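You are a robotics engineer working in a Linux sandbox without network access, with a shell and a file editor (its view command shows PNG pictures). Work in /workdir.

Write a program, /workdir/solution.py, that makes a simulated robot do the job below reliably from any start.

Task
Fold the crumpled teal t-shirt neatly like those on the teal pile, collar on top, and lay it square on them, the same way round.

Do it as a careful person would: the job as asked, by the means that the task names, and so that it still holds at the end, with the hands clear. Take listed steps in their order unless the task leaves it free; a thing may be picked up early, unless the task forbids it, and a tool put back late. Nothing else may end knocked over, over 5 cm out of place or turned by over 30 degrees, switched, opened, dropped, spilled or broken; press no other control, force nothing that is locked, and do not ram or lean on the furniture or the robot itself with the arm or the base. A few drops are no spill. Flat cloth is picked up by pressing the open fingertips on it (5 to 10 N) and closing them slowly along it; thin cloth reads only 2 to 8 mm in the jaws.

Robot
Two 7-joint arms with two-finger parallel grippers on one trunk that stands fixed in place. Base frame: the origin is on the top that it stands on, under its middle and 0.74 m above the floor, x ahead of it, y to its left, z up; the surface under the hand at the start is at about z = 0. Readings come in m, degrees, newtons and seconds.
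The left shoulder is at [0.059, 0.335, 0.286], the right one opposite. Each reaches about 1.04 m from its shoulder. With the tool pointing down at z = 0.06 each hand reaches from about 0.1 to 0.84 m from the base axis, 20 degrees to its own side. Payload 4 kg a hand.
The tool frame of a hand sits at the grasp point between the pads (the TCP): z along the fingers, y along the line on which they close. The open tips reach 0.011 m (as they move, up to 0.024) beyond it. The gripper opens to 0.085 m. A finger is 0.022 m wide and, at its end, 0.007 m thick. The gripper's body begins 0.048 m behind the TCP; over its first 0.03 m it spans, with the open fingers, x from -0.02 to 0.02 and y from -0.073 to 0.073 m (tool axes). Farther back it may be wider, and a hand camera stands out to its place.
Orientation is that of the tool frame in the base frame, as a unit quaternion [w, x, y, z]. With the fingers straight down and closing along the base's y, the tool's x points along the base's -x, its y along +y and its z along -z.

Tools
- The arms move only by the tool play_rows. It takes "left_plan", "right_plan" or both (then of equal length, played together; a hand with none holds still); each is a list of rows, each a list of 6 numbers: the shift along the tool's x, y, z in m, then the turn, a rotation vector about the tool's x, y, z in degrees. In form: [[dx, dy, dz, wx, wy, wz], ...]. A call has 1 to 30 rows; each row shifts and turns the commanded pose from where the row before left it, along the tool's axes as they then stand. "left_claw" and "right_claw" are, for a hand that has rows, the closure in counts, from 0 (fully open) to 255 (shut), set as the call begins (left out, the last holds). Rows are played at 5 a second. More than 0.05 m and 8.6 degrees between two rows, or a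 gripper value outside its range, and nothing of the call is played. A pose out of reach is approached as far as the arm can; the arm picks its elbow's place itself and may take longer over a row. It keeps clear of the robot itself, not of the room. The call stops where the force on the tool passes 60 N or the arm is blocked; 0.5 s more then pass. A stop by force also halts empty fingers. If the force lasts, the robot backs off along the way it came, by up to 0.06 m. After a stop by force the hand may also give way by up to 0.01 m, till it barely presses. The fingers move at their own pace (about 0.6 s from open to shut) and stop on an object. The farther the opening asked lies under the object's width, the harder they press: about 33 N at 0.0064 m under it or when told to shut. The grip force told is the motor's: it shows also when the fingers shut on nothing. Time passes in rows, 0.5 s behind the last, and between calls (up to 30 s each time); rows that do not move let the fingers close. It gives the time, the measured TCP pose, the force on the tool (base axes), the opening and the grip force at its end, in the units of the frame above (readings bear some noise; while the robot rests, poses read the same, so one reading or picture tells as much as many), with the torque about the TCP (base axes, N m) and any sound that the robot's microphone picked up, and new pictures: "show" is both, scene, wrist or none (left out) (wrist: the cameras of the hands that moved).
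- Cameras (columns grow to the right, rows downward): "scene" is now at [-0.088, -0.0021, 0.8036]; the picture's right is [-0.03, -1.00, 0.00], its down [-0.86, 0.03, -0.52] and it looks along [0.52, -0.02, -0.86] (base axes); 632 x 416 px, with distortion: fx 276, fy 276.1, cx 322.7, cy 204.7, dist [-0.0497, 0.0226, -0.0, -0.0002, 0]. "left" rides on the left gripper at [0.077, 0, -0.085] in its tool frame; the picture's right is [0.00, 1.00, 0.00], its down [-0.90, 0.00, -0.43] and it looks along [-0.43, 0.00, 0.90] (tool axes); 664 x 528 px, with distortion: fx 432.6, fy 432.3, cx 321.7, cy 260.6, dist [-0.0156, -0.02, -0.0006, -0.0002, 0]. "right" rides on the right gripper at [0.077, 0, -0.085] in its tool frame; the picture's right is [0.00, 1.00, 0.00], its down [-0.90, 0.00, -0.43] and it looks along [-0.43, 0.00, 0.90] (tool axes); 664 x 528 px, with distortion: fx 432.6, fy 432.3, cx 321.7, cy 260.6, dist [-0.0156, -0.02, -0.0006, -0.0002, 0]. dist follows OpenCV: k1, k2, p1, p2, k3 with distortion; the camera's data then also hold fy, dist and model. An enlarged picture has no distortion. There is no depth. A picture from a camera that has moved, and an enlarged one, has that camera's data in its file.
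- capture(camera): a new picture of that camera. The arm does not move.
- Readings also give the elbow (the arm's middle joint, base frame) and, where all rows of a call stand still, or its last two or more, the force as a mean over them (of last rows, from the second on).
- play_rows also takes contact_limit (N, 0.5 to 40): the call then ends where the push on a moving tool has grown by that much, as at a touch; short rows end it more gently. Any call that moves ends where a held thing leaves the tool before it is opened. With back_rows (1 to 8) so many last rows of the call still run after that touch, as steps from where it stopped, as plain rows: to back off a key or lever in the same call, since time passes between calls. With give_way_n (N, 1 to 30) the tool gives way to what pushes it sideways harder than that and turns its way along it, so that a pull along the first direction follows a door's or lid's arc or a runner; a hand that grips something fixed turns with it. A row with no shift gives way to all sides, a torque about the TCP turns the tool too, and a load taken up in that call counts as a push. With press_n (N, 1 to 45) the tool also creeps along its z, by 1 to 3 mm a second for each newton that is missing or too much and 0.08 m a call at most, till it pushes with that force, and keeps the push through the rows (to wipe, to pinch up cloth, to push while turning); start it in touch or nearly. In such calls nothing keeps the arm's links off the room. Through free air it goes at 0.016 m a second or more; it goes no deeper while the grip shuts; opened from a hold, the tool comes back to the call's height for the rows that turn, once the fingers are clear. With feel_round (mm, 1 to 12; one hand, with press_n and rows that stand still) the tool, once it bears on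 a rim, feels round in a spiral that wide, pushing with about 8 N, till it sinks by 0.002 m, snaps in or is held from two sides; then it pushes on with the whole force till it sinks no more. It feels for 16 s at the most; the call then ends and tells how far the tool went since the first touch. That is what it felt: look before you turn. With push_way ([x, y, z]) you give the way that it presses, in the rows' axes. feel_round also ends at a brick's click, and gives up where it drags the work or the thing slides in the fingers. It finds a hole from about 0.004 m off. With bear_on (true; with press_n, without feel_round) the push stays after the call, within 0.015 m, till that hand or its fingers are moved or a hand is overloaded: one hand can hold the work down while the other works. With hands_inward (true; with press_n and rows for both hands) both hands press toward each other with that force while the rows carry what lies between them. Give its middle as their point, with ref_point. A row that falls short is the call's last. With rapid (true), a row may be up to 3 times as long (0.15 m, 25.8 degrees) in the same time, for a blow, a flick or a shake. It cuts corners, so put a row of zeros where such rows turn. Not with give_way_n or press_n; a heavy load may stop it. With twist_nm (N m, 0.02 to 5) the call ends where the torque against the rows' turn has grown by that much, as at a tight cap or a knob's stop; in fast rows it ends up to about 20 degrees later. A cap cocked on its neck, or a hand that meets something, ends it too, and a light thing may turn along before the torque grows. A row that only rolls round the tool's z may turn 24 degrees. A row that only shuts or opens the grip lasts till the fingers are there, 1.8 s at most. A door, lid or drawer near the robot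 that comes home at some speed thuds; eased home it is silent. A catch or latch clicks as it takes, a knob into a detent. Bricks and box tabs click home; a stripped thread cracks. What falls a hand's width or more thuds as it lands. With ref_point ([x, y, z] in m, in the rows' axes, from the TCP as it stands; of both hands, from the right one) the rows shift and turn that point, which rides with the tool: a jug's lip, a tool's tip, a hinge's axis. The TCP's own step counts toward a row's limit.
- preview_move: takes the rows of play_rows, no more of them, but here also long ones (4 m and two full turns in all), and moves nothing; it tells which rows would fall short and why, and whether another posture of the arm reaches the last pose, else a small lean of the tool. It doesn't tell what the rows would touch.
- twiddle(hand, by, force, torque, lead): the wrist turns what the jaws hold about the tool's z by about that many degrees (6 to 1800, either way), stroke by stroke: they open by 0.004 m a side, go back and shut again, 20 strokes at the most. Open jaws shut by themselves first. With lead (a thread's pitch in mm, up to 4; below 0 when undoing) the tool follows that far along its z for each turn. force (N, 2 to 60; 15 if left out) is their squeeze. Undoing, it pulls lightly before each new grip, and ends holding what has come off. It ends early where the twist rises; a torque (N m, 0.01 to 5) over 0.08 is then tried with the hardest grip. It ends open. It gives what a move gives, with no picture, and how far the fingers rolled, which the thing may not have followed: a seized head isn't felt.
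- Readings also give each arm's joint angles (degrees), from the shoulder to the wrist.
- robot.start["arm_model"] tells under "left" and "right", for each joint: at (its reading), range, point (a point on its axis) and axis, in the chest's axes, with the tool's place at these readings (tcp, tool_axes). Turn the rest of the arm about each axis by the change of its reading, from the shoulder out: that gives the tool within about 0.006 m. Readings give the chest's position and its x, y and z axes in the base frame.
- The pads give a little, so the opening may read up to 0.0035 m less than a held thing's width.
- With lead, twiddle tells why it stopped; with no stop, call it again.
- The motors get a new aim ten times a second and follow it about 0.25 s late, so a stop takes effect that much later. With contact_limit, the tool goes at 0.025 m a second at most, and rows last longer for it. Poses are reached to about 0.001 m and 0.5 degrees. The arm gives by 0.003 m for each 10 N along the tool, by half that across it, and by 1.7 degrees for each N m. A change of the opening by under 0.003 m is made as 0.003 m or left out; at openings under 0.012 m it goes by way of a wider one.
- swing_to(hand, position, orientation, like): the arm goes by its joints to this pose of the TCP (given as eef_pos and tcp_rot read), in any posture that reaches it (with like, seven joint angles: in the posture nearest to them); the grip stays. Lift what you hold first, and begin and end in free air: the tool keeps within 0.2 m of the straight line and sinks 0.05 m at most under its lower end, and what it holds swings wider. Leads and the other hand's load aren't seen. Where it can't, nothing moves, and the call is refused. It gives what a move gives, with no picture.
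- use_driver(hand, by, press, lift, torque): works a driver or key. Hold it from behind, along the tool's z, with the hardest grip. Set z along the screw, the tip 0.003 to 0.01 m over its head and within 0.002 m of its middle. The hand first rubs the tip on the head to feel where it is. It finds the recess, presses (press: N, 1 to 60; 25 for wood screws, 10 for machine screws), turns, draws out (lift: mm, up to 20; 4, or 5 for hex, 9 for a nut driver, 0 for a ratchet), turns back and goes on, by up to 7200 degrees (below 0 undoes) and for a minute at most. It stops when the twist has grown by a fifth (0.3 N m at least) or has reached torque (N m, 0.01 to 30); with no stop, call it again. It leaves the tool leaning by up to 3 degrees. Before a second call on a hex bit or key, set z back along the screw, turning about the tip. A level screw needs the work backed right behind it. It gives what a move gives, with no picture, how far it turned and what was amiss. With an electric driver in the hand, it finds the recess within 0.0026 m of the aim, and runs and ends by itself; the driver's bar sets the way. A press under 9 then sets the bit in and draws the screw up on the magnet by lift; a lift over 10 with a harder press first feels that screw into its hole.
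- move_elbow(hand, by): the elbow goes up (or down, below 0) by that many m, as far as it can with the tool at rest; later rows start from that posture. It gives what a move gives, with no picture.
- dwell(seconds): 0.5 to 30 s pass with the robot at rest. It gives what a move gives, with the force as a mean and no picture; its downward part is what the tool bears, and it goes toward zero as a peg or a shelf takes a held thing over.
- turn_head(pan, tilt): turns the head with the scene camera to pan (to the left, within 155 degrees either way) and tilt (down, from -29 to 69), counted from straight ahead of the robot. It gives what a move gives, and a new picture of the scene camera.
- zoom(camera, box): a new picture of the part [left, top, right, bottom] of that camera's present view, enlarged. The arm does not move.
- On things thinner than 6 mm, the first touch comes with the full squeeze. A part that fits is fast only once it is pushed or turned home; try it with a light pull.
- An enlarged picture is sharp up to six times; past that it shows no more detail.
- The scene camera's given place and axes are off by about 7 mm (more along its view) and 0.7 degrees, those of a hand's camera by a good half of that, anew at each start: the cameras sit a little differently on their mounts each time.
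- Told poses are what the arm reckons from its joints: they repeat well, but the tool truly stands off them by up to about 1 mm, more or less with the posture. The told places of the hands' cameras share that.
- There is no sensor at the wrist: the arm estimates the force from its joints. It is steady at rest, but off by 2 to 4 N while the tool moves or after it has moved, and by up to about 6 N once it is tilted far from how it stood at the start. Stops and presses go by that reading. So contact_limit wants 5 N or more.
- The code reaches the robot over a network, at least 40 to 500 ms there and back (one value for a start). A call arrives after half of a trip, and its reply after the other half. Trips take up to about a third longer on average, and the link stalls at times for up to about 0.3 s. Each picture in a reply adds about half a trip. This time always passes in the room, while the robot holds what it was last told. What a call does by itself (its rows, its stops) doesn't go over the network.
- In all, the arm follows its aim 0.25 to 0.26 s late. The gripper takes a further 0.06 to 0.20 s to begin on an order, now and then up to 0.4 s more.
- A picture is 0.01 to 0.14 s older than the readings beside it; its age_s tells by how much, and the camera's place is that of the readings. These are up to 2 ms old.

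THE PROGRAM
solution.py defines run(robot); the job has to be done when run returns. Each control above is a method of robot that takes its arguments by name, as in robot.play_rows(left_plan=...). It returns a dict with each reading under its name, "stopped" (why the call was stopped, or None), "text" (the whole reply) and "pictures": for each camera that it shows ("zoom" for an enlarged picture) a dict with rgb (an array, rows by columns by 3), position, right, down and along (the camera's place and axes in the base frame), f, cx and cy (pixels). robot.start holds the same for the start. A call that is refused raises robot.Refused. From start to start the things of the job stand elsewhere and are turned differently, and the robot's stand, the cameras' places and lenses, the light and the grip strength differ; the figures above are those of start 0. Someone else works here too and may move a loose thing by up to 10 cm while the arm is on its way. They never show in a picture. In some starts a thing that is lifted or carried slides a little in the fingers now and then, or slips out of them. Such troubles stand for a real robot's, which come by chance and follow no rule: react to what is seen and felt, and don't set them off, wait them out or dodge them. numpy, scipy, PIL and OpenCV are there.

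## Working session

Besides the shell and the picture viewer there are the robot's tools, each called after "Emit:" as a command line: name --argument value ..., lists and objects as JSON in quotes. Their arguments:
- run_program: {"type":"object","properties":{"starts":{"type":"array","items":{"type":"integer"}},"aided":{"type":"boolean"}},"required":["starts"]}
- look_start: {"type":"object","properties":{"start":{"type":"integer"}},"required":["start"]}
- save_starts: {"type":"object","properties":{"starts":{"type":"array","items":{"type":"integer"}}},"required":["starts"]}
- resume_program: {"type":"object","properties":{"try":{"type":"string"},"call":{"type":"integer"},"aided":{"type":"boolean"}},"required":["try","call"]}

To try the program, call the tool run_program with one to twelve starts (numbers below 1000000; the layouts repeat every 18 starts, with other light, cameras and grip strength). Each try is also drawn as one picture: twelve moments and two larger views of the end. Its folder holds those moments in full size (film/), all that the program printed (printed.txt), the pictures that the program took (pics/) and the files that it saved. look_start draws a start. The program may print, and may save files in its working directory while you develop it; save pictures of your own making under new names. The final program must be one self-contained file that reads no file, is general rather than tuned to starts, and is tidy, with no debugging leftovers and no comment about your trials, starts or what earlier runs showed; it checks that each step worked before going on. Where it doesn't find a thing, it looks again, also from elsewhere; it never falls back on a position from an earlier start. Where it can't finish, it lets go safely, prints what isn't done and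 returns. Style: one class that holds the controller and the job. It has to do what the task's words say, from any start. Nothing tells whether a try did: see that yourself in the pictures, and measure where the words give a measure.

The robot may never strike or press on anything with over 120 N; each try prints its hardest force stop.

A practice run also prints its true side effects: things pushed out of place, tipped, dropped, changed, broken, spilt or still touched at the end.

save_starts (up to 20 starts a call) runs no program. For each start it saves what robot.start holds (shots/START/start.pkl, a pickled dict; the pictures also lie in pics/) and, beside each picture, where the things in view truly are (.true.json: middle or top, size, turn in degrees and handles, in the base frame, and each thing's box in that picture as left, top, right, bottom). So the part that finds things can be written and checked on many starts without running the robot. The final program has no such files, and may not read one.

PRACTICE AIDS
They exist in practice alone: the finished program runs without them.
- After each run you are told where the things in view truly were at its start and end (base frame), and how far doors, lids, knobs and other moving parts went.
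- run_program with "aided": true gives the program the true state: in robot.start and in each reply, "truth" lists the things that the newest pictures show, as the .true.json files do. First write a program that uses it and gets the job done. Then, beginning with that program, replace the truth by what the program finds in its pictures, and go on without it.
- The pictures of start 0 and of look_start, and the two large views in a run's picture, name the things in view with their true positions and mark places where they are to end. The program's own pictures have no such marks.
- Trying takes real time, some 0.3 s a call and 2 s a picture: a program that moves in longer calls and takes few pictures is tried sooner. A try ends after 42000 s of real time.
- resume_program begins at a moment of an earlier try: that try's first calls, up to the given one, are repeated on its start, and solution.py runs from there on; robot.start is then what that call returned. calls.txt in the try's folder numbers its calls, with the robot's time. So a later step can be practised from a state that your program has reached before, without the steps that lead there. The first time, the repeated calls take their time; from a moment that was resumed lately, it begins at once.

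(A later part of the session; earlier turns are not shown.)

```bash
cd /workdir; cat src/p2_shape* src/p3_arm*
```

```text
# ---------------------------------------------------------------- cloth in a top view

def print_mask(image):
    """The red of the print on a shirt's front."""
    red, _, bright = hues(image)
    return (red > 0.72) & (image[..., 0] > 110) & (bright > 15)


def shows_print(image):
    """Whether a picture of hanging cloth shows the print, which glare may pale, in the midst of teal."""
    red, yellow, bright = hues(image)
    teal = (red < -0.1) & (yellow > -0.17) & (yellow < 0.3) & (bright > 12)
    inside = ndimage.binary_fill_holes(ndimage.binary_closing(teal, iterations=3))
    return (inside & (red > 0.45) & (red - yellow > 0.35)).sum() > 0.001 * teal.size


def cloth_patches(image, least=0.008):
    """Masks of the teal things in a top view that cover at least that area, the largest first."""
    red, yellow, bright = hues(image)
    teal = morph((red < -0.14) & (yellow > -0.17) & (yellow < 0.3) & (bright > 12), cv2.MORPH_OPEN, 0.0015)
    cloth = teal | (morph(print_mask(image), cv2.MORPH_DILATE, 0.004) & morph(teal, cv2.MORPH_CLOSE, 0.025))
    labels, count = ndimage.label(morph(cloth, cv2.MORPH_CLOSE, 0.003))
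    areas = np.bincount(labels.ravel(), minlength=count + 1)[1:] * CELL ** 2
    return [ndimage.binary_fill_holes(labels == k + 1) for k in np.argsort(-areas) if areas[k] > least]


def outline(mask):
    """The edge of a mask as evenly spaced points, counterclockwise."""
    contour = max(cv2.findContours(mask.astype(np.uint8), cv2.RETR_EXTERNAL, cv2.CHAIN_APPROX_NONE)[0], key=len)
    points = ndimage.gaussian_filter1d(cell_points(contour[:, 0, ::-1]), 1.5, axis=0, mode='wrap')
    if (left_of(points) * np.roll(points, -1, 0)).sum() < 0:
        points = points[::-1]
    closed = np.vstack([points, points[:1]])
    along = np.r_[0, np.cumsum(distance(closed[1:], closed[:-1]))]
    even = np.arange(0, along[-1], EDGE_STEP)
    return np.stack([np.interp(even, along, closed[:, k]) for k in (0, 1)], 1)


def shape_of(mask, image):
    cells = np.argwhere(mask)
    marks = cell_points(np.argwhere(print_mask(image) & mask))
    return SimpleNamespace(mask=mask, image=image, edge=outline(mask), centre=cell_points(cells.mean(0)),
                           area=len(cells) * CELL ** 2, marks=marks, printed=len(marks) * CELL ** 2)


def corners(edge, scale=0.03, least=42.0):
    """The outward corners of an outline, in order: index, point, turn and the way into the cloth."""
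    span = int(scale / EDGE_STEP)
    behind, ahead = unit(edge - np.roll(edge, span, 0)), unit(np.roll(edge, -span, 0) - edge)
    turn = wrapped(bearing(ahead) - bearing(behind))
    peaks = (turn >= ndimage.maximum_filter1d(turn, 2 * span - 1, mode='wrap')) & (turn > least)
    return [SimpleNamespace(index=k, point=edge[k], turn=turn[k], inward=unit(ahead[k] - behind[k]))
            for k in np.flatnonzero(peaks)]


def hems_of(edge):
    """The pairs of corners of an outline that may be those of the hem, the likeliest first."""
    hems, run = [], int(0.09 / EDGE_STEP)
    for first, second in itertools.permutations(corners(edge), 2):
        width = distance(first.point, second.point)
        steps = (second.index - first.index) % len(edge)
        if abs(width - HEM_WIDTH) > 0.04 or steps * EDGE_STEP > 1.25 * width:
            continue
        inward = left_of(unit(second.point - first.point))
        sag = abs((edge[(first.index + np.arange(steps)) % len(edge)] - first.point) @ inward).max()
        sides = edge[np.array([first.index - run, second.index + run]) % len(edge)] - [first.point, second.point]
        skew = abs(wrapped(bearing(sides) - bearing(inward))).max()
        flaws = np.array([sag / 0.025, skew / 35, abs(width - HEM_WIDTH) / 0.04])
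        if flaws.max() < 1 and flaws.sum() < 1.7 and np.linalg.norm(sides, axis=1).min() > 0.076:
            hems.append((flaws.sum(), np.array([first.point, second.point])))
    return [points for _, points in sorted(hems, key=lambda hem: hem[0])]


def straight_run(edge, index, way):
    """How far, and in what direction, an outline goes on straight from an index, forward (1) or back (-1)."""
    points = edge[(index + way * np.arange(3, 100)) % len(edge)]
    steps = points - points[0]
    count = next((n for n in range(8, len(steps)) if abs(steps[:n] @ left_of(unit(steps[n]))).max() > 0.005), -1)
    return distance(points[count], edge[index]), unit(steps[count - 4])


def cuffs_of(edge):
    """The middles of the cuffs that an outline may show, each with the way into its sleeve; the likeliest first."""
    cuffs = []
    for corner in corners(edge, least=60):
        runs = [straight_run(edge, corner.index, way) for way in (1, -1)]
        (width, across), (length, inward) = sorted(runs, key=lambda run: run[0])
        flaws = np.array([abs(width - CUFF_WIDTH) / 0.025, abs(across @ inward) / 0.2, (0.16 - length) / 0.075])
        if flaws.max() < 1:
            cuffs.append((np.maximum(flaws, 0).sum(), corner.point + width / 2 * across, inward))
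    return [cuff[1:] for cuff in sorted(cuffs, key=lambda cuff: cuff[0])]


def tips_of(shape):
    """The corners of a shape, first those that end the largest lobes and lie farthest out."""
    bulk = morph(morph(shape.mask, cv2.MORPH_OPEN, 0.06), cv2.MORPH_DILATE, 0.003)
    lobes = ndimage.label(shape.mask & ~bulk)[0]
    sizes = CELL * np.sqrt(np.r_[0, np.bincount(lobes.ravel())[1:]])
    return sorted(corners(shape.edge, least=25), reverse=True, key=lambda tip: (
        distance(tip.point, shape.centre) + 3 * sizes[sample(lobes, tip.point + 0.003 * tip.inward)]))


def squared_up(shape, angle):
    """A frame for a shape whose long sides run at roughly this angle.

    Its origin is the middle of the near end (the hem or the fold); edge is the outline in that frame.
    """
    ways = bearing(np.roll(shape.edge, -10, 0) - np.roll(shape.edge, 10, 0))
    for spread in (30, 12, 8):
        off = wrapped(2 * (ways - angle)) / 2
        sides = [off[(abs(off) < spread) & (np.sign(heading(ways) @ heading(angle)) == sign)] for sign in (1, -1)]
        angle += np.mean([np.median(side) for side in sides if len(side) > 10] or [0])
    axes = np.array([heading(angle), left_of(heading(angle))])
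    edge = shape.edge @ axes.T
    near = np.percentile(edge[:, 0], 8)
    band = edge[(edge[:, 0] > near + 0.04) & (edge[:, 0] < near + 0.14), 1]
    sides = [np.median(band[sign * (band - band.mean()) > 0]) for sign in (1, -1)]
    middle, width = np.mean(sides), sides[0] - sides[1]
    near = np.median(edge[(abs(edge[:, 1] - middle) < 0.4 * width) & (edge[:, 0] < near + 0.06), 0])
    edge = edge - [near, middle]
    return SimpleNamespace(origin=np.array([near, middle]) @ axes, angle=angle, edge=edge, width=width,
                           length=edge[:, 0].max(), shape=shape)


def profile(frame, way, offsets):
    """How far a frame's outline reaches in a way along one of its axes, at these offsets along the other."""
    near = abs(frame.edge @ np.abs(way)[::-1] - np.asarray(offsets)[..., None]) < EDGE_STEP
    return np.where(near, frame.edge @ way, -1).max(-1)


def flank(frame, side):
    """Points along the left (1) or right (-1) side of a frame's outline: how far along and how far out."""
    along = np.arange(0.004, frame.length - 0.03, EDGE_STEP)
    return along, profile(frame, (0, side), along)


def outermost(frame, way):
    """The point of a frame's outline that lies farthest in this way."""
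    return frame.edge[(frame.edge @ way).argmax()]


def side_grips(frame, side):
    """Where to take a side of a flat shirt, at its hem and at its sleeve: how far along and how far out."""
    along, out = flank(frame, side)
    hem = along[(out > frame.width / 2 - 0.012).argmax()] + 0.011
    out = ndimage.uniform_filter1d(out, 9)
    sleeve = along[np.where(along > 0.2, out + 0.15 * along, -1).argmax()]
    return [(at, np.interp(at, along, out)) for at in (hem, sleeve)]


def neck_in(frame):
    """How far the neck lies to the left in a frame, and by how much the outline there departs from a collar's."""
    across, offsets = np.arange(-0.14, 0.14, EDGE_STEP), np.linspace(-0.064, 0.064, 65)
    collar = np.where(abs(offsets) < 0.05, -0.018 * (1 - (offsets / 0.05) ** 2), -0.4 * (abs(offsets) - 0.05))
    windows = np.lib.stride_tricks.sliding_window_view(profile(frame, (1, 0), across), len(offsets))
    misfit = (windows - collar).std(1)
    return across[misfit.argmin() + len(offsets) // 2], misfit.min()


def box_round(edge):
    """The centre, length, width and lengthwise angle of the smallest rectangle round an outline."""
    points = cv2.boxPoints(cv2.minAreaRect(edge.astype(np.float32))).astype(float)
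    short, long = sorted([points[1] - points[0], points[2] - points[1]], key=np.linalg.norm)
    return points.mean(0), np.linalg.norm(long), np.linalg.norm(short), bearing(long)


def crossing(rays):
    """The point that lies closest to these (origin, point) rays."""
    across = [np.eye(3) - np.outer(unit(point - origin), unit(point - origin)) for origin, point in rays]
    return np.linalg.lstsq(np.vstack(across), np.concatenate([m @ ray[0] for m, ray in zip(across, rays)]), rcond=None)[0]


def ring(centre, radius):
    return centre + radius * heading(np.arange(0, 360, 15))


def filled(points):
    """A mask of the convex area round these points."""
    mask = np.zeros(SHAPE, np.uint8)
    cv2.fillConvexPoly(mask, cv2.convexHull(point_cells(points)[:, ::-1].astype(np.int32)), 1)
    return mask > 0


# ---------------------------------------------------------------- arms

def tool_axes(poses):
    """The tool's x, y and z axes, as columns, for any number of poses."""
    poses = np.asarray(poses, float)
    flat = poses.reshape(-1, 6)
    turn = Rotation.from_rotvec(np.radians(flat[:, 3:4] - 180) * [0, 0, 1])
    lean = Rotation.from_rotvec(at_height(-left_of(np.radians(flat[:, 4:])), 0.0))
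    return ((lean * turn).as_matrix() * [-1, 1, -1]).reshape(poses.shape[:-1] + (3, 3))


def read_pose(reply, hand, near):
    """The measured pose of a hand, with the azimuth that is closest to near."""
    axes = Rotation.from_quat(np.roll(reply[f'{hand}_tcp_rot'], -1)).as_matrix()
    lean = np.degrees(np.arccos(np.clip(-axes[2, 2], -1, 1))) * unit(axes[:2, 2])
    level = tool_axes([0, 0, 0, 0, *lean])
    azimuth = np.degrees(np.arctan2(-axes[:, 0] @ level[:, 1], axes[:, 0] @ level[:, 0]))
    return np.r_[reply[f'{hand}_eef_pos'] + TIP * axes[:, 2], near + wrapped(azimuth - near), lean]


def rows_between(poses):
    """The rows of play_rows that lead through these poses."""
    axes = tool_axes(poses)
    tcp = np.asarray(poses)[:, :3] - TIP * axes[..., 2]
    shifts = np.einsum('nij,ni->nj', axes[:-1], np.diff(tcp, axis=0))
    turns = Rotation.from_matrix(np.einsum('nij,nik->njk', axes[:-1], axes[1:])).as_rotvec(degrees=True)
    return np.hstack([shifts, turns]).tolist()


def gap(first, second):
    """The least free distance between two sets of balls."""
    (a, a_radii), (b, b_radii) = first, second
    squares = (a * a).sum(-1)[..., :, None] + (b * b).sum(-1)[..., None, :] - 2 * a @ np.swapaxes(b, -1, -2)
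    return (np.sqrt(np.maximum(squares, 0)) - a_radii[:, None] - b_radii).min((-1, -2))


def arm_balls(poses, axes, elbow, shoulder, space):
    """The balls round an arm, and their margins (m) to the trunk, the table and the bounds of the free space."""
    wrist = poses[..., :3] - HAND * axes[..., 2]
    links = [wrist + share * (elbow - wrist) for share in (0.25, 0.5, 0.75, 1.0)]
    links += [elbow + share * (shoulder - elbow) for share in (0.25, 0.5, 0.75)]
    hand = poses[..., None, :3] + HAND_BALLS[:, :3] @ np.swapaxes(axes, -1, -2)
    centres = np.concatenate([hand, np.stack(links, -2)], -2)
    radii = np.r_[HAND_BALLS[:, 3], 0.05, 0.05, 0.055, 0.065, 0.055, 0.055, 0.055]
    margins = [gap((centres[..., :-3, :], radii[:-3]), (TRUNK_BALLS[:, :3], TRUNK_BALLS[:, 3])),
               (centres[..., 3:, 2] - radii[3:]).min(-1), (sample(space, centres[..., :2]) - radii).min(-1) - 0.01]
    return (centres, radii), margins


def posture(hand, poses, space):
    """The balls round an arm that comes to these poses from its parking place, and its margins (m) to all limits."""
    poses = np.asarray(poses, float)
    axes, shoulder = tool_axes(poses), SHOULDER[hand]
    wrist = poses[..., :3] - HAND * axes[..., 2]
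    reach, way = distance(wrist, shoulder), unit(wrist - shoulder)
    outward, up = unit(way[..., :2]), unit([0, 0, 1] - way * way[..., 2:])
    span = np.clip(reach, 0.15, 0.73)[..., None]
    foot = (UPPER_ARM ** 2 - FOREARM ** 2 + span ** 2) / (2 * span)
    # The elbow swivels to the side as the hand leans and turns.
    swivel = -np.radians(0.65 * (poses[..., 4:] * left_of(outward)).sum(-1) + 0.14 * bearing(way) + 0.04 * poses[..., 3])
    out = np.cos(swivel)[..., None] * up + np.sin(swivel)[..., None] * at_height(left_of(outward), 0.0)
    elbow = shoulder + foot * way + np.sqrt(UPPER_ARM ** 2 - foot ** 2) * out
    forearm = np.einsum('...i,...ij->...j', unit(wrist - elbow), axes)
    bend = np.degrees(np.arccos(np.clip(forearm[..., 2], -1, 1)))
    twist = poses[..., 3] - bearing(way)
    twist += wrapped(bearing(forearm) - twist)
    swayed = np.min([sample(space, elbow[..., :2] + sway * left_of(outward)) for sway in (0.05, -0.05)], 0)
    balls, margins = arm_balls(poses, axes, elbow, shoulder, space)
    margins += [0.722 - reach, reach - 0.245, 0.002 * (113 - bend), 0.002 * (168 - abs(twist)),
                0.5 * (((elbow - shoulder)[..., :2] * outward).sum(-1) + 0.06), 0.5 * (swayed - 0.06)]
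    return balls, np.stack(margins, -1)


def joint_frames(model, angles):
    """The places and axes of an arm's joints, and its TCP and tool axes, at these joint angles."""
    turn, shift, places, axes = np.eye(3), CHEST, [], []
    turns = Rotation.from_rotvec(np.radians(angles - model['at'])[:, None] * model['axis']).as_matrix()
    for point, axis, own in zip(model['point'], model['axis'], turns):
        places.append(shift + turn @ point)
        axes.append(turn @ axis)
        turn = turn @ own
        shift = places[-1] - turn @ point
    return np.array(places), np.array(axes), shift + turn @ model['tcp'], turn @ np.transpose(model['tool_axes'])


def followed(hand, poses, space, model, angles):
    """Like posture, for an arm that sets out with these joint angles and turns its joints as little as it can."""
    path, elbows, misses, wanted = [], [], [], tool_axes(poses)
    for pose, axes in zip(poses, wanted):
        for _ in range(4):
            places, pivots, tcp, tool = joint_frames(model, angles)
            miss = np.r_[pose[:3] - TIP * axes[:, 2] - tcp, 0.3 * Rotation.from_matrix(axes @ tool.T).as_rotvec()]
            if np.linalg.norm(miss) < 0.001:
                break
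            slopes = np.vstack([np.cross(pivots, tcp - places).T, 0.3 * pivots.T])
            change = slopes.T @ np.linalg.solve(slopes @ slopes.T + 1e-4 * np.eye(6), miss)
            angles = angles + np.degrees(np.clip(change, -0.2, 0.2))
        path.append(angles)
        elbows.append(places[3])
        misses.append(np.linalg.norm(miss))
    path, elbows, (lowest, highest) = np.array(path), np.array(elbows), np.transpose(model['range'])
    balls, margins = arm_balls(poses, wanted, elbows, SHOULDER[hand], space)
    margins += [0.004 * (np.minimum(path - lowest, highest - path).min(1) - 2), 0.006 - np.array(misses)]
    return balls, np.stack(margins, -1)


def uncrossed(poses):
    """How far the hands keep to their own sides: of each other, or one of the line along the other's arm."""
    sides = [poses['left'][..., 1] - poses['right'][..., 1]]
    for hand, other in (HANDS, HANDS[::-1]):
        along, to_other = (poses[name][..., :2] - SHOULDER[hand][:2] for name in (hand, other))
        sides.append(-SIDE[hand] * (left_of(unit(along)) * to_other).sum(-1))
    return np.max(sides, 0)


def hardship(margins):
    return 4 * (np.maximum(1 - margins / COMFORT, 0) ** 2).sum(-1)


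def eased(wanted, give, space):
    """Turns and leans the wanted poses of both hands as far as reach and clearance ask for.

    wanted and give hold an array for each hand. give tells, for each pose, the degrees of azimuth, of lean toward
    the camera's side and of lean across it that cost one point. Returns the poses, their cost and their least margin.
    """
    def varied(hand, change):
        azimuth = wanted[hand][..., 3:4] + change[..., :1]
        side = heading(azimuth[..., 0])
        lean = wanted[hand][..., 4:] + change[..., 1:2] * side + change[..., 2:] * left_of(side)
        return np.concatenate([np.broadcast_to(wanted[hand][..., :3], change.shape), azimuth, lean], -1)

    changes = {hand: np.zeros(give[hand].shape) for hand in HANDS}
    poses = dict(wanted)
    steps = np.vstack([np.zeros(3), np.eye(3), -np.eye(3)]).reshape((7,) + (1,) * (give['left'].ndim - 1) + (3,))
    for size in (12, 12, 12, 8, 6, 3, 3):
        for hand, other in (HANDS, HANDS[::-1]):
            tried = changes[hand] + size * steps
            balls, margins = posture(hand, varied(hand, tried), space)
            apart = gap(balls, posture(other, poses[other], space)[0])[..., None]
            cost = hardship(margins) + hardship(apart) + ((tried / give[hand]) ** 2).sum(-1)
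            changes[hand] = np.take_along_axis(tried, cost.argmin(0)[None, ..., None], 0)[0]
            poses[hand] = varied(hand, changes[hand])
    (left, left_margins), (right, right_margins) = (posture(hand, poses[hand], space) for hand in HANDS)
    margins = np.concatenate([left_margins, right_margins, np.stack([gap(left, right), uncrossed(poses) - 0.03], -1)], -1)
    cost = hardship(margins) + sum(((changes[hand] / give[hand]) ** 2).sum(-1) for hand in HANDS)
    return poses, cost, margins.min(-1)


def plans(choices, give, resting, space, regrip=False, least=-0.006):
    """Feasible plans for these choices, the easiest first.

    A choice is (tracks by hand, extra cost); a hand without a track stays at its resting pose.
    With regrip a hand may take its track with the camera on either side.
    """
    options = []
    for number, (tracks, extra) in enumerate(choices):
        sides = []
        for hand, track in tracks.items():
            twist = track[:, 3] - bearing(track[:, :2] - SHOULDER[hand][:2])
            turns = sorted(np.arange(-720, 721, 180), key=lambda turn: abs(twist + turn).max())[:2] if regrip else [0]
            sides.append([track + [0, 0, 0, turn, 0, 0] for turn in turns])
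        options += [(number, dict(zip(tracks, picked)), extra) for picked in itertools.product(*sides)]
    give = np.asarray(give, float)
    wanted = {hand: np.array([tracks.get(hand, np.tile(resting[hand], (len(give), 1))) for _, tracks, _ in options]) for hand in HANDS}
    gives = {hand: np.array([give if hand in tracks else np.full_like(give, RIGID) for _, tracks, _ in options]) for hand in HANDS}
    poses, cost, margin = eased(wanted, gives, space)
    found = []
    for k, (number, tracks, extra) in enumerate(options):
        turning = sum(abs(poses[hand][k, 0, 3] - resting[hand][3]) + abs(poses[hand][k, -1, 3]) for hand in tracks)
        if margin[k].min() > least:
            found.append(SimpleNamespace(tracks={hand: poses[hand][k] for hand in tracks}, choice=number,
                                         cost=cost[k].mean() + 0.3 * cost[k].max() + extra + turning / 900))
    return sorted(found, key=lambda plan: plan.cost)


def awkwardness(hand, poses, space):
    """A quick guess at how hard it is for a hand to bring its fingertips to these places."""
    points, z = poses[..., :2], poses[..., 2]
    radius = distance(points, SHOULDER[hand][:2])
    excess = [(0.28 - radius) / 0.06, (radius - 0.7 + 0.1 * z) / 0.05, (0.17 - distance(points, [0.01, 0])) / 0.03,
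              (0.17 - distance(points, SHOULDER[hand][:2] * [1, -1])) / 0.03, (0.1 - points[..., 0]) / 0.05,
              (0.13 - sample(space, points)) / 0.03]
    return (np.maximum(excess, 0) ** 2).sum(0)


# ---------------------------------------------------------------- tracks
# A track is the row of poses that one hand goes through. Most are laid out in a frame of the cloth, whose first
# axis runs from the held edge toward the cloth that trails it (from hem to collar), and then placed on the table.

def spot(points, origin, angle):
    """Points of a frame at this origin and angle, in the base frame."""
    points = np.asarray(points, float)
    return origin + points[..., :1] * heading(angle) + points[..., 1:] * left_of(heading(angle))


def placed(tracks, origin, angle):
    """Tracks of a frame at this origin and angle, in the base frame."""
    tracks = np.asarray(tracks, float)
    return np.concatenate([spot(tracks[..., :2], origin, angle), tracks[..., 2:4] + [0, angle], spot(tracks[..., 4:], 0, angle)], -1)


def either_way(tracks):
    """The ways to give one or two tracks to the hands."""
    return [dict(zip(hands, tracks)) for hands in itertools.permutations(HANDS, len(tracks))]


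def fold_choices(tracks, origin, angle):
    """The choices for folding along tracks of a frame: by either hand, and at a cost with less lean."""
    tracks = placed(tracks, origin, angle)
    return [(way, cost) for share, cost in ((1, 0), (0.3, 3)) for way in either_way(tracks * [1, 1, 1, 1, share, share])]


def in_rows(start, ways, step):
    """The poses, one a row, that lead each hand from its start through its poses in ways."""
    legs = np.array([[start[hand], *way] for hand, way in ways.items()], float)
    rows = [legs[:, :0]]
    for begin, end in zip(legs.swapaxes(0, 1)[:-1], legs.swapaxes(0, 1)[1:]):
        lean = distance(end[:, 4:], begin[:, 4:])
        shift = distance(end[:, :3], begin[:, :3]) + TIP * np.radians(lean)
        turn = np.hypot(abs(end - begin)[:, 3] + 0.4 * lean, lean)
        count = int(np.ceil(max(shift.max() / step, turn.max() / ROW_TURN, 1) - 1e-6))
        rows.append(np.linspace(begin, end, count + 1, axis=1)[:, 1:])
    return dict(zip(ways, np.concatenate(rows, 1)))


def withdrawn(track):
    """The track with two more poses, which take the opened fingers out of the cloth and above it."""
    back = np.array(track[-1], float)
    back[:3] += [0, 0, 0.005] - 0.035 * tool_axes(back)[:, 2]
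    return np.vstack([track, back, back * [1, 1, 1, 1, 0.4, 0.4] + [0, 0, 0.07, 0, 0, 0]])


def lay_track(depth, offset, lean):
    """Lays hanging cloth down by drawing it over the table, to the frame's origin."""
    way = [(depth + 0.02, depth + 0.035, 0), (depth, depth, 0), (depth - 0.12, depth - 0.08, 0),
           (depth / 2 - 0.03, depth / 2, 0.3), (0.06, 0.08, 0.8), (0, 0.012, 1)]
    return withdrawn([[along, offset, z, 0, share * lean, 0] for along, z, share in way])


def fold_track(start, end, closing, lean, rise, low):
    """Carries the cloth at start over the fold line that lies about halfway to end."""
    start, end = np.asarray(start, float), np.asarray(end, float)
    back, height = unit(start - end), rise * distance(start, end) / 2
    way = [(0, 0, 0), (0.05, 0.2, 0), (0.25, 0.72, 0.1), (0.5, 1, 0.4), (0.75, 0.7, 0.8), (0.95, 0.2, 1), (1, 0, 1)]
    return withdrawn([[*(start + share * (end - start)), low + up * height, closing + 90, *(leaning * lean * back)]
                      for share, up, leaning in way])


def shrug_tracks(tops):
    """Tracks that lift the shoulders of a flat shirt, at these points of its top edge, and lay them in toward the neck."""
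    tracks = np.array([fold_track((along - 0.012, out), (along - 0.014, out - np.sign(out) * SHRUG), 0, 0, 1.8, 0.012)
                       for along, out in tops])
    tracks[:, 1:6, 0] -= 0.25 * (tracks[:, 1:6, 2] - 0.012)
    return tracks


def pull_tracks(tips, length, neck):
    """Tracks that draw the sleeves of a shrugged shirt out again, by these tips."""
    tracks = []
    for along, out in tips:
        side = np.sign(out)
        reach, inset = min(side * (out - neck) + SHRUG, SLEEVE_TIP[1]), np.array([-0.005, -0.014 * side])
        end = [length - SLEEVE_TIP[0], neck + side * (reach - 0.01)]
        tracks.append(fold_track(inset + [along, out], inset + end, 90, 20, 0.6, 0.008))
    return np.array(tracks)


def side_by_side(middle, span):
    return {hand: middle + [0, SIDE[hand] * span / 2] for hand in HANDS}


def swing_tracks(start, end, heights):
    """Tracks that carry the line between the hands from the poses start to the places end, turning them with it."""
    lines = [poses['left'][:2] - poses['right'][:2] for poses in (start, end)]
    middles = [(poses['left'][:2] + poses['right'][:2]) / 2 for poses in (start, end)]
    turn, share = wrapped(bearing(lines[1]) - bearing(lines[0])), np.linspace(0, 1, len(heights))[:, None]
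    spans = np.linalg.norm(lines, axis=1)
    line = heading(bearing(lines[0]) + turn * share[:, 0]) * (spans[0] + share * (spans[1] - spans[0]))
    middle = middles[0] + share * (middles[1] - middles[0])
    return {hand: np.hstack([middle + SIDE[hand] * line / 2, np.c_[heights], start[hand][3] + turn * share, 0 * line])
            for hand in HANDS}


def reaching_across(hand, track):
    """The track with the hand leaning round the front of the other arm where it reaches over to that arm's side."""
    track, beyond = np.array(track), -SIDE[hand] * track[:, 1] - 0.15
    track[:, 4] += np.clip(beyond / 0.1, 0, 1) * np.minimum(120 * (track[:, 0] - 0.32) - track[:, 4], 0)
    track[:, 5] -= SIDE[hand] * 115 * np.maximum(beyond, 0)
    return track


def orbit(hand, start, end, count):
    """Poses from start to end, both left out, that go round the hand's shoulder."""
    ends = np.array([start, end], float)
    arms = ends[:, :2] - SHOULDER[hand][:2]
    ends[:, 0], ends[:, 1] = np.linalg.norm(arms, axis=1), bearing(arms)
    poses = np.linspace(*ends, count + 2)[1:-1]
    poses[:, :2] = SHOULDER[hand][:2] + np.maximum(poses[:, :1], 0.24) * heading(poses[:, 1])
    return poses
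```

```bash
cd /workdir; sed -n 1,400p src/p4_class.py
```

```text
class ShirtFolder:
    """The controller and the job. A step that goes wrong raises RuntimeError; the job then lets go and looks again."""

    V = dict(hem=(0.032, 0.014, 25), side=(0.036, 0.013, 30, 0.7), up=(0.04, 0.014, 20), carry=(0.045, 0.008, 20), uncurl=True)

    def __init__(self, robot):
        self.robot = robot
        self.reply = robot.start
        self.mounts = {name: np.zeros(6) for name in ('scene', *HANDS)}
        self.pose = {}
        for hand in HANDS:
            forearm = bearing(np.subtract(self.reply[f'{hand}_eef_pos'], self.reply[f'{hand}_elbow']))
            self.pose[hand] = read_pose(self.reply, hand, forearm - SIDE[hand] * self.joints(hand)[6])
        self.holding = set()
        self.space = np.ones(SHAPE)     # how far it is from each place to where a wall may stand
        self.scene = self.seen = self.table = self.room = self.pile = self.hub = self.expected = self.places = None
        self.place = self.collar_angle = None       # known from the time that the shirt has been laid out flat
        self.sleeves = 'curled'                     # then 'shrugged', then 'out'
        self.on_pile = False
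        self.draws = self.lays = self.tucks = self.setbacks = 0

    # ------------------------------------------------------------ moving

    def joints(self, hand):
        return np.array(self.reply[f'{hand}_joint angles'])

    def move(self, ways, step=0.048, opening=None, **options):
        """Plays the rows that lead each hand through its poses; with a contact_limit a touch ends them."""
        if opening is not None:
            options.update({f'{hand}_claw': round(255 * (1 - opening / FULL_OPENING)) for hand in ways})
        ahead = in_rows(self.pose, ways, step)
        shortfalls = 0
        while shortfalls < 4 and (count := min(30, len(next(iter(ahead.values()))))):
            rows = {f'{hand}_plan': rows_between([self.pose[hand], *poses[:count]]) for hand, poses in ahead.items()}
            self.reply = self.robot.play_rows(**rows, **options)
            if not self.reply['stopped'] and 'out of reach' not in self.reply['text']:
                self.pose.update({hand: poses[count - 1] for hand, poses in ahead.items()})
                ahead = {hand: poses[count:] for hand, poses in ahead.items()}
                continue
            self.read_poses(ways)
            if self.reply['stopped']:
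                if 'contact_limit' in options:
                    return
                raise RuntimeError(self.reply['stopped'])
            shortfalls += 1
            scale = [1, 1, 1, 0.002, 0.002, 0.002]
            off = sum(distance(poses[:count] * scale, self.pose[hand] * scale) for hand, poses in ahead.items())
            rest = {hand: poses[off.argmin() + 1 + shortfalls:] for hand, poses in ahead.items()}
            ahead = in_rows(self.pose, rest, step)
        if max(distance(self.pose[hand][:3], way[-1][:3]) for hand, way in ways.items()) > 0.025:
            raise RuntimeError('a hand fell short of its pose')

    def read_poses(self, hands):
        self.pose.update({hand: read_pose(self.reply, hand, self.pose[hand][3]) for hand in hands})

    def set_jaws(self, hands, opening):
        self.move({hand: [self.pose[hand]] for hand in hands}, opening=opening)

    def is_clear(self, legs, least):
        """Whether the arms keep this margin, or the one that they have now, in going these ways one after the other."""
        poses = {hand: self.pose[hand][None] for hand in HANDS}
        for ways in legs:
            rows = in_rows({hand: poses[hand][-1] for hand in ways}, ways, 0.04)
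            count = len(next(iter(rows.values())))
            poses = {hand: np.vstack([poses[hand], rows.get(hand, poses[hand][[-1] * count])]) for hand in HANDS}
        models = self.robot.start['arm_model']
        balls, margins = zip(*(followed(hand, poses[hand], self.space, models[hand], self.joints(hand)) for hand in HANDS))
        margins = np.column_stack([*margins, gap(*balls) - 0.004])
        return (margins > np.minimum(least, margins[0] - 0.002)).all()

    def first_clear(self, found, trouble):
        """The first of these plans that the arms can follow from where they are."""
        for least, plan in itertools.product(LEAST_MARGINS, found[:8]):
            if self.is_clear([plan.tracks], least):
                return plan
        raise RuntimeError(trouble)

    def route(self, goals, least, then=()):
        """Legs that take empty hands to their goals, together or in turn; None if they, or the ways then, are not clear."""
        orders = [[list(goals)]]
        if len(goals) > 1:
            orders += [[[hand] for hand in order] for order in itertools.permutations(goals)]
        for order in orders:
            at, legs = dict(self.pose), []
            for hands in order:
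                arches = {hand: orbit(hand, at[hand], goals[hand], 6) for hand in hands}
                for arch in arches.values():
                    arch[:, 2] = np.maximum(arch[:, 2], 0.12)
                arches = plans([(arches, 0)], [CARRYING] * 6, at, self.space, least=-np.inf)[0].tracks
                legs.append({hand: [*arches[hand], goals[hand]] for hand in hands})
                at.update({hand: goals[hand] for hand in hands})
            if self.is_clear(legs, least):
                return legs if not then or self.is_clear([*legs, *then], least) else None
        return None

    def go(self, goals, opening=None):
        """Takes empty hands to their goals; False if there is no clear way."""
        legs = next(filter(None, (self.route(goals, least) for least in LEAST_MARGINS)), [])
        for leg in legs:
            self.move(leg, opening=opening)
        return bool(legs)

    def approach(self, choices, give, leasts=LEAST_MARGINS):
        """The easiest plan for these choices that has a clear way, with the legs that lead above its start; or None."""
        choices = [({hand: np.vstack([track[0] + [0, 0, 0.07, 0, 0, 0], track]) for hand, track in tracks.items()}, extra)
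                   for tracks, extra in choices]
        found = plans(choices, [give[0], *give], self.pose, self.space, regrip=True)
        for least, plan in itertools.product(leasts, found[:8]):
            legs = self.route({hand: track[0] for hand, track in plan.tracks.items()}, least, then=[plan.tracks])
            if legs:
                tracks = {hand: track[1:] for hand, track in plan.tracks.items()}
                return SimpleNamespace(legs=legs, tracks=tracks, choice=plan.choice, cost=plan.cost)
        return None

    def park(self):
        """Takes the empty hands out of the scene camera's view of the work, with their elbows up."""
        goals = {hand: PARK[hand] + [0, 0, 0, np.clip(self.pose[hand][3], -100, 100), 0, 0]
                 for hand in HANDS if hand not in self.holding}
        away = {hand: goal for hand, goal in goals.items() if distance(self.pose[hand][:3], goal[:3]) > 0.01}
        if away and self.go(away):
            self.read_poses(away)
        for hand, goal in goals.items():
            if distance(self.pose[hand][:3], goal[:3]) > 0.01 or abs(self.joints(hand)[2]) > 15:
                axes = tool_axes(goal)
                self.reply = self.robot.swing_to(hand=hand, position=(goal[:3] - TIP * axes[:, 2]).tolist(),
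                                                 orientation=np.roll(Rotation.from_matrix(axes).as_quat(), 1).tolist(),
                                                 like=[-4, 0, 0, 98, 0, 82, float(-SIDE[hand] * goal[3])])
                self.pose[hand] = read_pose(self.reply, hand, goal[3])

    def let_go(self):
        """Lowers what the hands hold onto the table, opens them and parks them."""
        hands = list(self.holding)
        if hands:
            if max(self.pose[hand][2] for hand in hands) > 0.09:
                with contextlib.suppress(RuntimeError):
                    self.lower(hands)
            self.set_jaws(hands, 0.05)
            self.holding.clear()
        low = {hand: [pose + [0, 0, 0.12 - pose[2], 0, 0, 0]] for hand, pose in self.pose.items() if pose[2] < 0.1}
        if low:
            self.move(low)
        self.park()

    def lower(self, hands):
        """Brings these hands down over the middle of the free table, or as near to it as they get."""
        over = self.hub - np.mean([self.pose[hand][:2] for hand in hands], 0)
        choices = [({hand: np.array([[*(self.pose[hand][:2] + share * over), z, self.pose[hand][3], 0, 0]
                                     for z in (max(self.pose[hand][2], 0.2), 0.07)]) for hand in hands}, 30 * (1 - share))
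                   for share in (1, 0.6, 0.3, 0)]
        found = plans(choices, [DANGLING] * 2, self.pose, self.space, least=-0.02)
        self.move(self.first_clear(found, 'the hands cannot come down').tracks)

    # ------------------------------------------------------------ holding cloth

    def pinch(self, plan, opening, shape, layers=2, base=0.0):
        """Pinches the cloth at the start of a plan's tracks."""
        if not plan:
            raise RuntimeError('the hands cannot reach the cloth there')
        for leg in plan.legs:
            self.move(leg, opening=opening)
        if shape and self.has_moved(shape):
            raise RuntimeError('the shirt has been moved')
        ways = {}
        for hand, track in plan.tracks.items():
            low = base - 0.0043 + 0.7 * LAYER * layers + 0.011 * np.sin(np.radians(np.linalg.norm(track[0, 4:])))
            ways[hand] = [np.r_[track[0, :2], low + above, track[0, 3:]] for above in (0.025, 0.006, 0)]
        self.move(ways)
        self.holding |= set(ways)
        self.set_jaws(ways, 0)
        self.check_hold()

    def check_hold(self):
        if any(self.reply[f'{hand}_opening'] < 0.0009 for hand in self.holding):
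            raise RuntimeError('a hand has no cloth')

    def carry(self, tracks, step=0.045):
        self.move(tracks, step)
        self.check_hold()

    def set_down(self, tracks, opening, step=0.045):
        """Carries the cloth along withdrawn tracks, lets go of it and parks."""
        self.carry({hand: track[:-2] for hand, track in tracks.items()}, step)
        self.set_jaws(tracks, opening)
        self.holding.clear()
        self.move({hand: track[-2:] for hand, track in tracks.items()})
        self.park()

    # ------------------------------------------------------------ looking

    def capture(self, camera):
        return remounted(self.robot.capture(camera=camera)['pictures'][camera], self.mounts[camera])

    def aim_head(self, pan):
        self.reply = self.robot.turn_head(pan=pan, tilt=62)
        self.scene = self.reply['pictures']['scene']

    def zoom(self, points):
        """An enlarged scene picture that shows these points."""
        pixels = project(self.scene, points)
        size = np.array(self.scene['rgb'].shape[1::-1]) - 1
        box = np.r_[np.clip(pixels.min(0), 0, size - 40), np.clip(pixels.max(0), 40, size)]
        picture = self.robot.zoom(camera='scene', box=[int(value) for value in box])['pictures']['zoom']
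        return remounted(picture, self.mounts['scene'])

    def zoom_round(self, centre, radius):
        return self.zoom(at_height(ring(centre, radius), 0.0))

    def look_down(self, point):
        """A picture from a hand's camera straight above this point."""
        choices = []
        for hand, turn in itertools.product(HANDS, range(-135, 180, 45)):
            azimuth = bearing(point - SHOULDER[hand][:2]) + turn
            pose = np.r_[point, 0.47, azimuth, 17 * heading(azimuth)]
            pose[:3] -= tool_axes(pose) @ [0.077, 0, -0.085 - TIP]
            choices.append(({hand: pose[None]}, 0))
        for plan in plans(choices, [(RIGID, 4, 4)], self.pose, self.space):
            (hand, track), = plan.tracks.items()
            if self.go({hand: track[0]}, FULL_OPENING):
                return self.capture(hand)
        raise RuntimeError('no camera gets above that place')

    def other_views(self):
        """Pictures of the table from further places, for a thing that has not been found."""
        for pan in (45, -45):
            self.aim_head(pan)
            picture = self.capture('scene')
            self.aim_head(0)
            yield picture
        for point in ([0.3, 0.55], [0.3, -0.55], [0.3, 0.15], [0.3, -0.15]):
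            if sample(self.table, point):
                picture = self.look_down(np.array(point))
                self.park()
                yield picture

    def shapes_in(self, picture, z, least=0.008, beside_pile=False):
        """The teal things that a picture shows on the table, taken to lie at height z; the largest first."""
        image = top_view(picture, z)
        unseen = morph(image.max(-1) == 0, cv2.MORPH_DILATE, 0.005)
        if beside_pile:
            rays = np.vstack([at_height(self.pile.corners, top) for top in (0, self.pile.top)]) - picture['position']
            hidden = picture['position'] + rays * (z - picture['position'][2]) / rays[:, 2:]
            image[morph(filled(hidden[:, :2]), cv2.MORPH_DILATE, 0.012)] = 0
        masks = [mask for mask in cloth_patches(image, least) if (mask & self.table).sum() > 0.5 * mask.sum()]
        shapes = [shape_of(mask, image) for mask in masks]
        for shape in shapes:
            shape.z, shape.whole = z, not (shape.mask & unseen).any()
        return shapes

    def find_shirt(self):
        """The shirt's shape on the table; the smaller it is, the higher its edges are taken to lie."""
        def pictures():
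            yield self.zoom_round(self.expected, 0.33)
            yield self.zoom_round(self.hub, 0.7)
            yield from self.other_views()

        for picture in pictures():
            for shirt in self.shapes_in(picture, 0.004, beside_pile=True)[:1]:
                if not shirt.whole or picture['f'] < 450:
                    picture = self.zoom_round(shirt.centre, 0.38)
                height = np.clip(0.0005 / shirt.area, 0.004, 0.012)
                shirt = (self.shapes_in(picture, height, beside_pile=True) or [shirt])[0]
                self.expected = shirt.centre
                return shirt
        raise RuntimeError('the shirt is nowhere in sight')

    def has_moved(self, shape):
        """Whether cloth now shows where this shape had none."""
        now = self.shapes_in(self.zoom_round(shape.centre, 0.33), shape.z, 0.002, beside_pile=True)
        before = morph(shape.mask, cv2.MORPH_DILATE, 0.006)
        return sum((other.mask & ~before).sum() for other in now) * CELL ** 2 > 0.0007

    def pile_has_moved(self):
        """Whether bare table shows where the pile stood."""
        wood = wood_mask(top_view(self.zoom_round(self.pile.centre, 0.3), self.pile.top / 2))
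        return wood[filled(self.pile.corners)].mean() > 0.1

    # ------------------------------------------------------------ getting to know the table

    def calibrate(self):
        """Finds how the cameras sit on their mounts, from views of the table's grain; returns those views."""
        views = []
        first = {hand: np.sign(self.pose[hand][3]) for hand in HANDS}
        for x, y, turn, lean in ((0.41, 0.24, 65, 0), (0.42, 0.22, 0, 15), (0.38, 0.25, -65, 0)):
            goals = {hand: np.array([x, y * SIDE[hand], 0.33, turn * first[hand], lean, 0]) for hand in HANDS}
            if not self.go(goals, FULL_OPENING):
                self.park()
                self.go(goals, FULL_OPENING)
            views += [(hand, self.capture(hand)) for hand in HANDS]
        self.park()
        views += [('scene', self.zoom_round([0.3, y], 0.3)) for y in (0.18, -0.18)]
        errors, agreeing = mount_errors(views[::-1])
        if agreeing < 20:
            print('The cameras could hardly be checked against each other.')
        self.mounts = errors
        return [remounted(picture, errors[name]) for name, picture in views]

    def survey(self):
        """Checks the cameras and finds the table, the free space round it and the pile."""
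        self.mounts = {name: np.zeros(6) for name in self.mounts}
        self.aim_head(0)
        views = self.calibrate()
        overview = self.capture('scene')
        image = top_view(overview)
        cloth = morph(np.any([np.zeros(SHAPE, bool), *cloth_patches(image, 0.002)], 0), cv2.MORPH_DILATE, 0.012)
        self.seen = largest_part(wood_mask(image) | cloth)
        self.table = filled(cell_points(np.argwhere(self.seen)[::20]))
        unwalled = cell_points(np.argwhere(largest_part(self.seen | floor_mask(image, self.seen)))[::20])
        own = [ring(place[hand][:2], 0.17) for place in (SHOULDER, PARK) for hand in HANDS]
        self.space = depth_in(filled(np.vstack([unwalled, *own])))
        self.find_pile([overview, *views])

    def find_pile(self, pictures):
        """Looks for the pile in these and further pictures, and plans the work beside it."""
        tried = []
        for picture in itertools.chain(pictures, self.other_views()):
            for shape in sorted(self.shapes_in(picture, 0.03, 0.002), key=lambda shape: -shape.printed):
                if shape.printed > 0.0002 and all(distance(shape.centre, point) > 0.15 for point in tried):
                    tried.append(shape.centre)
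                    if self.measure_pile(shape.centre):
                        self.park()
                        self.plan_places()
                        return
        raise RuntimeError('the pile is nowhere in sight')

    def measure_pile(self, guess):
        """Measures the pile near this point from above; False if what lies there is none."""
        top, rays = self.pile.top if self.pile else 0.04, []
        aside = 0.0 if self.pile else 0.07 * unit(self.pose['left'][:2] + self.pose['right'][:2] - 2 * guess)
        for _ in range(4):
            point = guess if rays else guess + aside
            picture = self.look_down(point)
            shapes = [shape for shape in self.shapes_in(picture, top - 0.008) if distance(shape.centre, guess) < 0.17]
            shape = max(shapes, key=lambda shape: shape.printed, default=None)
            if shape is None or shape.printed < 0.0003:
                return False
            rays.append((picture['position'], at_height(shape.marks.mean(0), shape.z)))
            guess = box_round(shape.edge)[0]
            if distance(point, guess) < 0.03 and shape.whole:
                break
        if not self.pile and distance(rays[0][0], rays[-1][0]) > 0.04:
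            top = np.clip(crossing([rays[0], rays[-1]])[2], 0.015, 0.12)
            shape = min(self.shapes_in(picture, top - 0.008), key=lambda shape: distance(shape.centre, guess))
        centre, length, width, angle = box_round(shape.edge)
        if shape.area < 0.86 * length * width or not 0.15 < length < 0.3:
            return False
        mark = shape.marks.mean(0)
        angle += 180 * ((mark - centre) @ heading(angle) > 0)
        corners = spot(np.array([[1, 1], [1, -1], [-1, -1], [-1, 1]]) * [length / 2, width / 2], centre, angle)
        self.pile = SimpleNamespace(centre=centre, length=length, width=width, angle=angle, top=top, mark=mark,
                                    origin=centre - length / 2 * heading(angle), corners=corners)
        return True

    def plan_places(self):
        """Works out where on the free table each way of laying the shirt leaves the next steps within reach."""
        free = self.seen & ~morph(filled(self.pile.corners), cv2.MORPH_DILATE, 0.01)
        for x, y, radius in ((0.06, 0.33, 0.06), (0.06, -0.33, 0.06), (0.0, 0.0, 0.05), (0.04, 0.0, 0.04)):
            free &= ~filled(ring([x, y], radius))
        self.room = depth_in(free)

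        def pair(*points):
            return np.array([[[*point, 0, 0, 0, 0]] for point in points], float)

        def mirrored(*points):
            return np.vstack([points, np.multiply(points, [1, -1])])

        def laying(depth, *offsets):
            return np.array([lay_track(depth, offset, 0)[:-2] for offset in offsets])

        hanging = np.array([[[0, y, z, 0, 0, 0] for z in (0.1, 0.4)] for y in (0.2, -0.2)])
        self.hub = self.ranked_places(mirrored([-0.13, 0.1], [0.13, 0.1], [0, 0.22]), [hanging], [0])[0].origin
        self.expected = self.hub
        line = self.ranked_places(mirrored([0, 0.03], [0.25, 0.1], [0.44, 0.13], [0.48, 0.04]),
                                  [laying(LINE_DEPTH, 0), pair((0, 0), (0.43, 0.08)), pair((0, 0), (0.43, -0.08))])
        spread = self.ranked_places(mirrored([-0.06, 0], [-0.02, 0.24], [0.14, 0.18], [0.3, 0.16], [0.3, 0]),
                                    [laying(SPREAD_DEPTH, 0.21, -0.21), pair((0.28, 0.15), (0.28, -0.15)),
                                     pair((-0.03, 0.23), (-0.03, -0.23))])
        sides = {side: [(-0.02, 0.162), (0.315, 0.24)] for side in (1, -1)}
        moves = [laying(HEM_DEPTH, 0.145, -0.145), self.hem_tracks([-0.03, -0.03], 0.2)]
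        moves += [self.side_tracks(points, side, self.pile.width / 2) for side, points in sides.items()]
        moves += [tracks[:, :1] for tracks in moves[1:]]
        footprint = mirrored([-0.015, 0.16], [-0.015, 0.05], [0.12, 0.16], [0.23, 0.2], [0.3, 0.235], [0.38, 0.14],
                             [0.41, 0.05])
        flat = self.ranked_places(footprint, moves)[:16]
        for place in flat:
            place.cost += self.folding_cost(place.origin, place.angle, (-0.03, 0.425), sides, LEAST_MARGINS[:1])
        self.places = {'line': line, 'spread': spread, 'flat': flat}

    def folding_cost(self, origin, angle, ends, sides, leasts=LEAST_MARGINS):
        """How hard it is to fold and pile a flat shirt that lies here, with these ends and these grips on its sides."""
        hem, top = ends
        line = top - self.pile.length
        folds = [self.hem_tracks([hem, hem], line)]
        folds += [self.side_tracks(points, side, self.pile.width / 2) for side, points in sides.items()]
        tasks = [(fold_choices(tracks, origin, angle), FOLDING) for tracks in folds]
        tasks.append((self.pile_choices(spot([line, 0], origin, angle), angle, self.pile.length), PILING))
        cost = 0.0
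        for choices, give in tasks:
            plan = self.approach(choices, give, leasts)
            if not plan:
```

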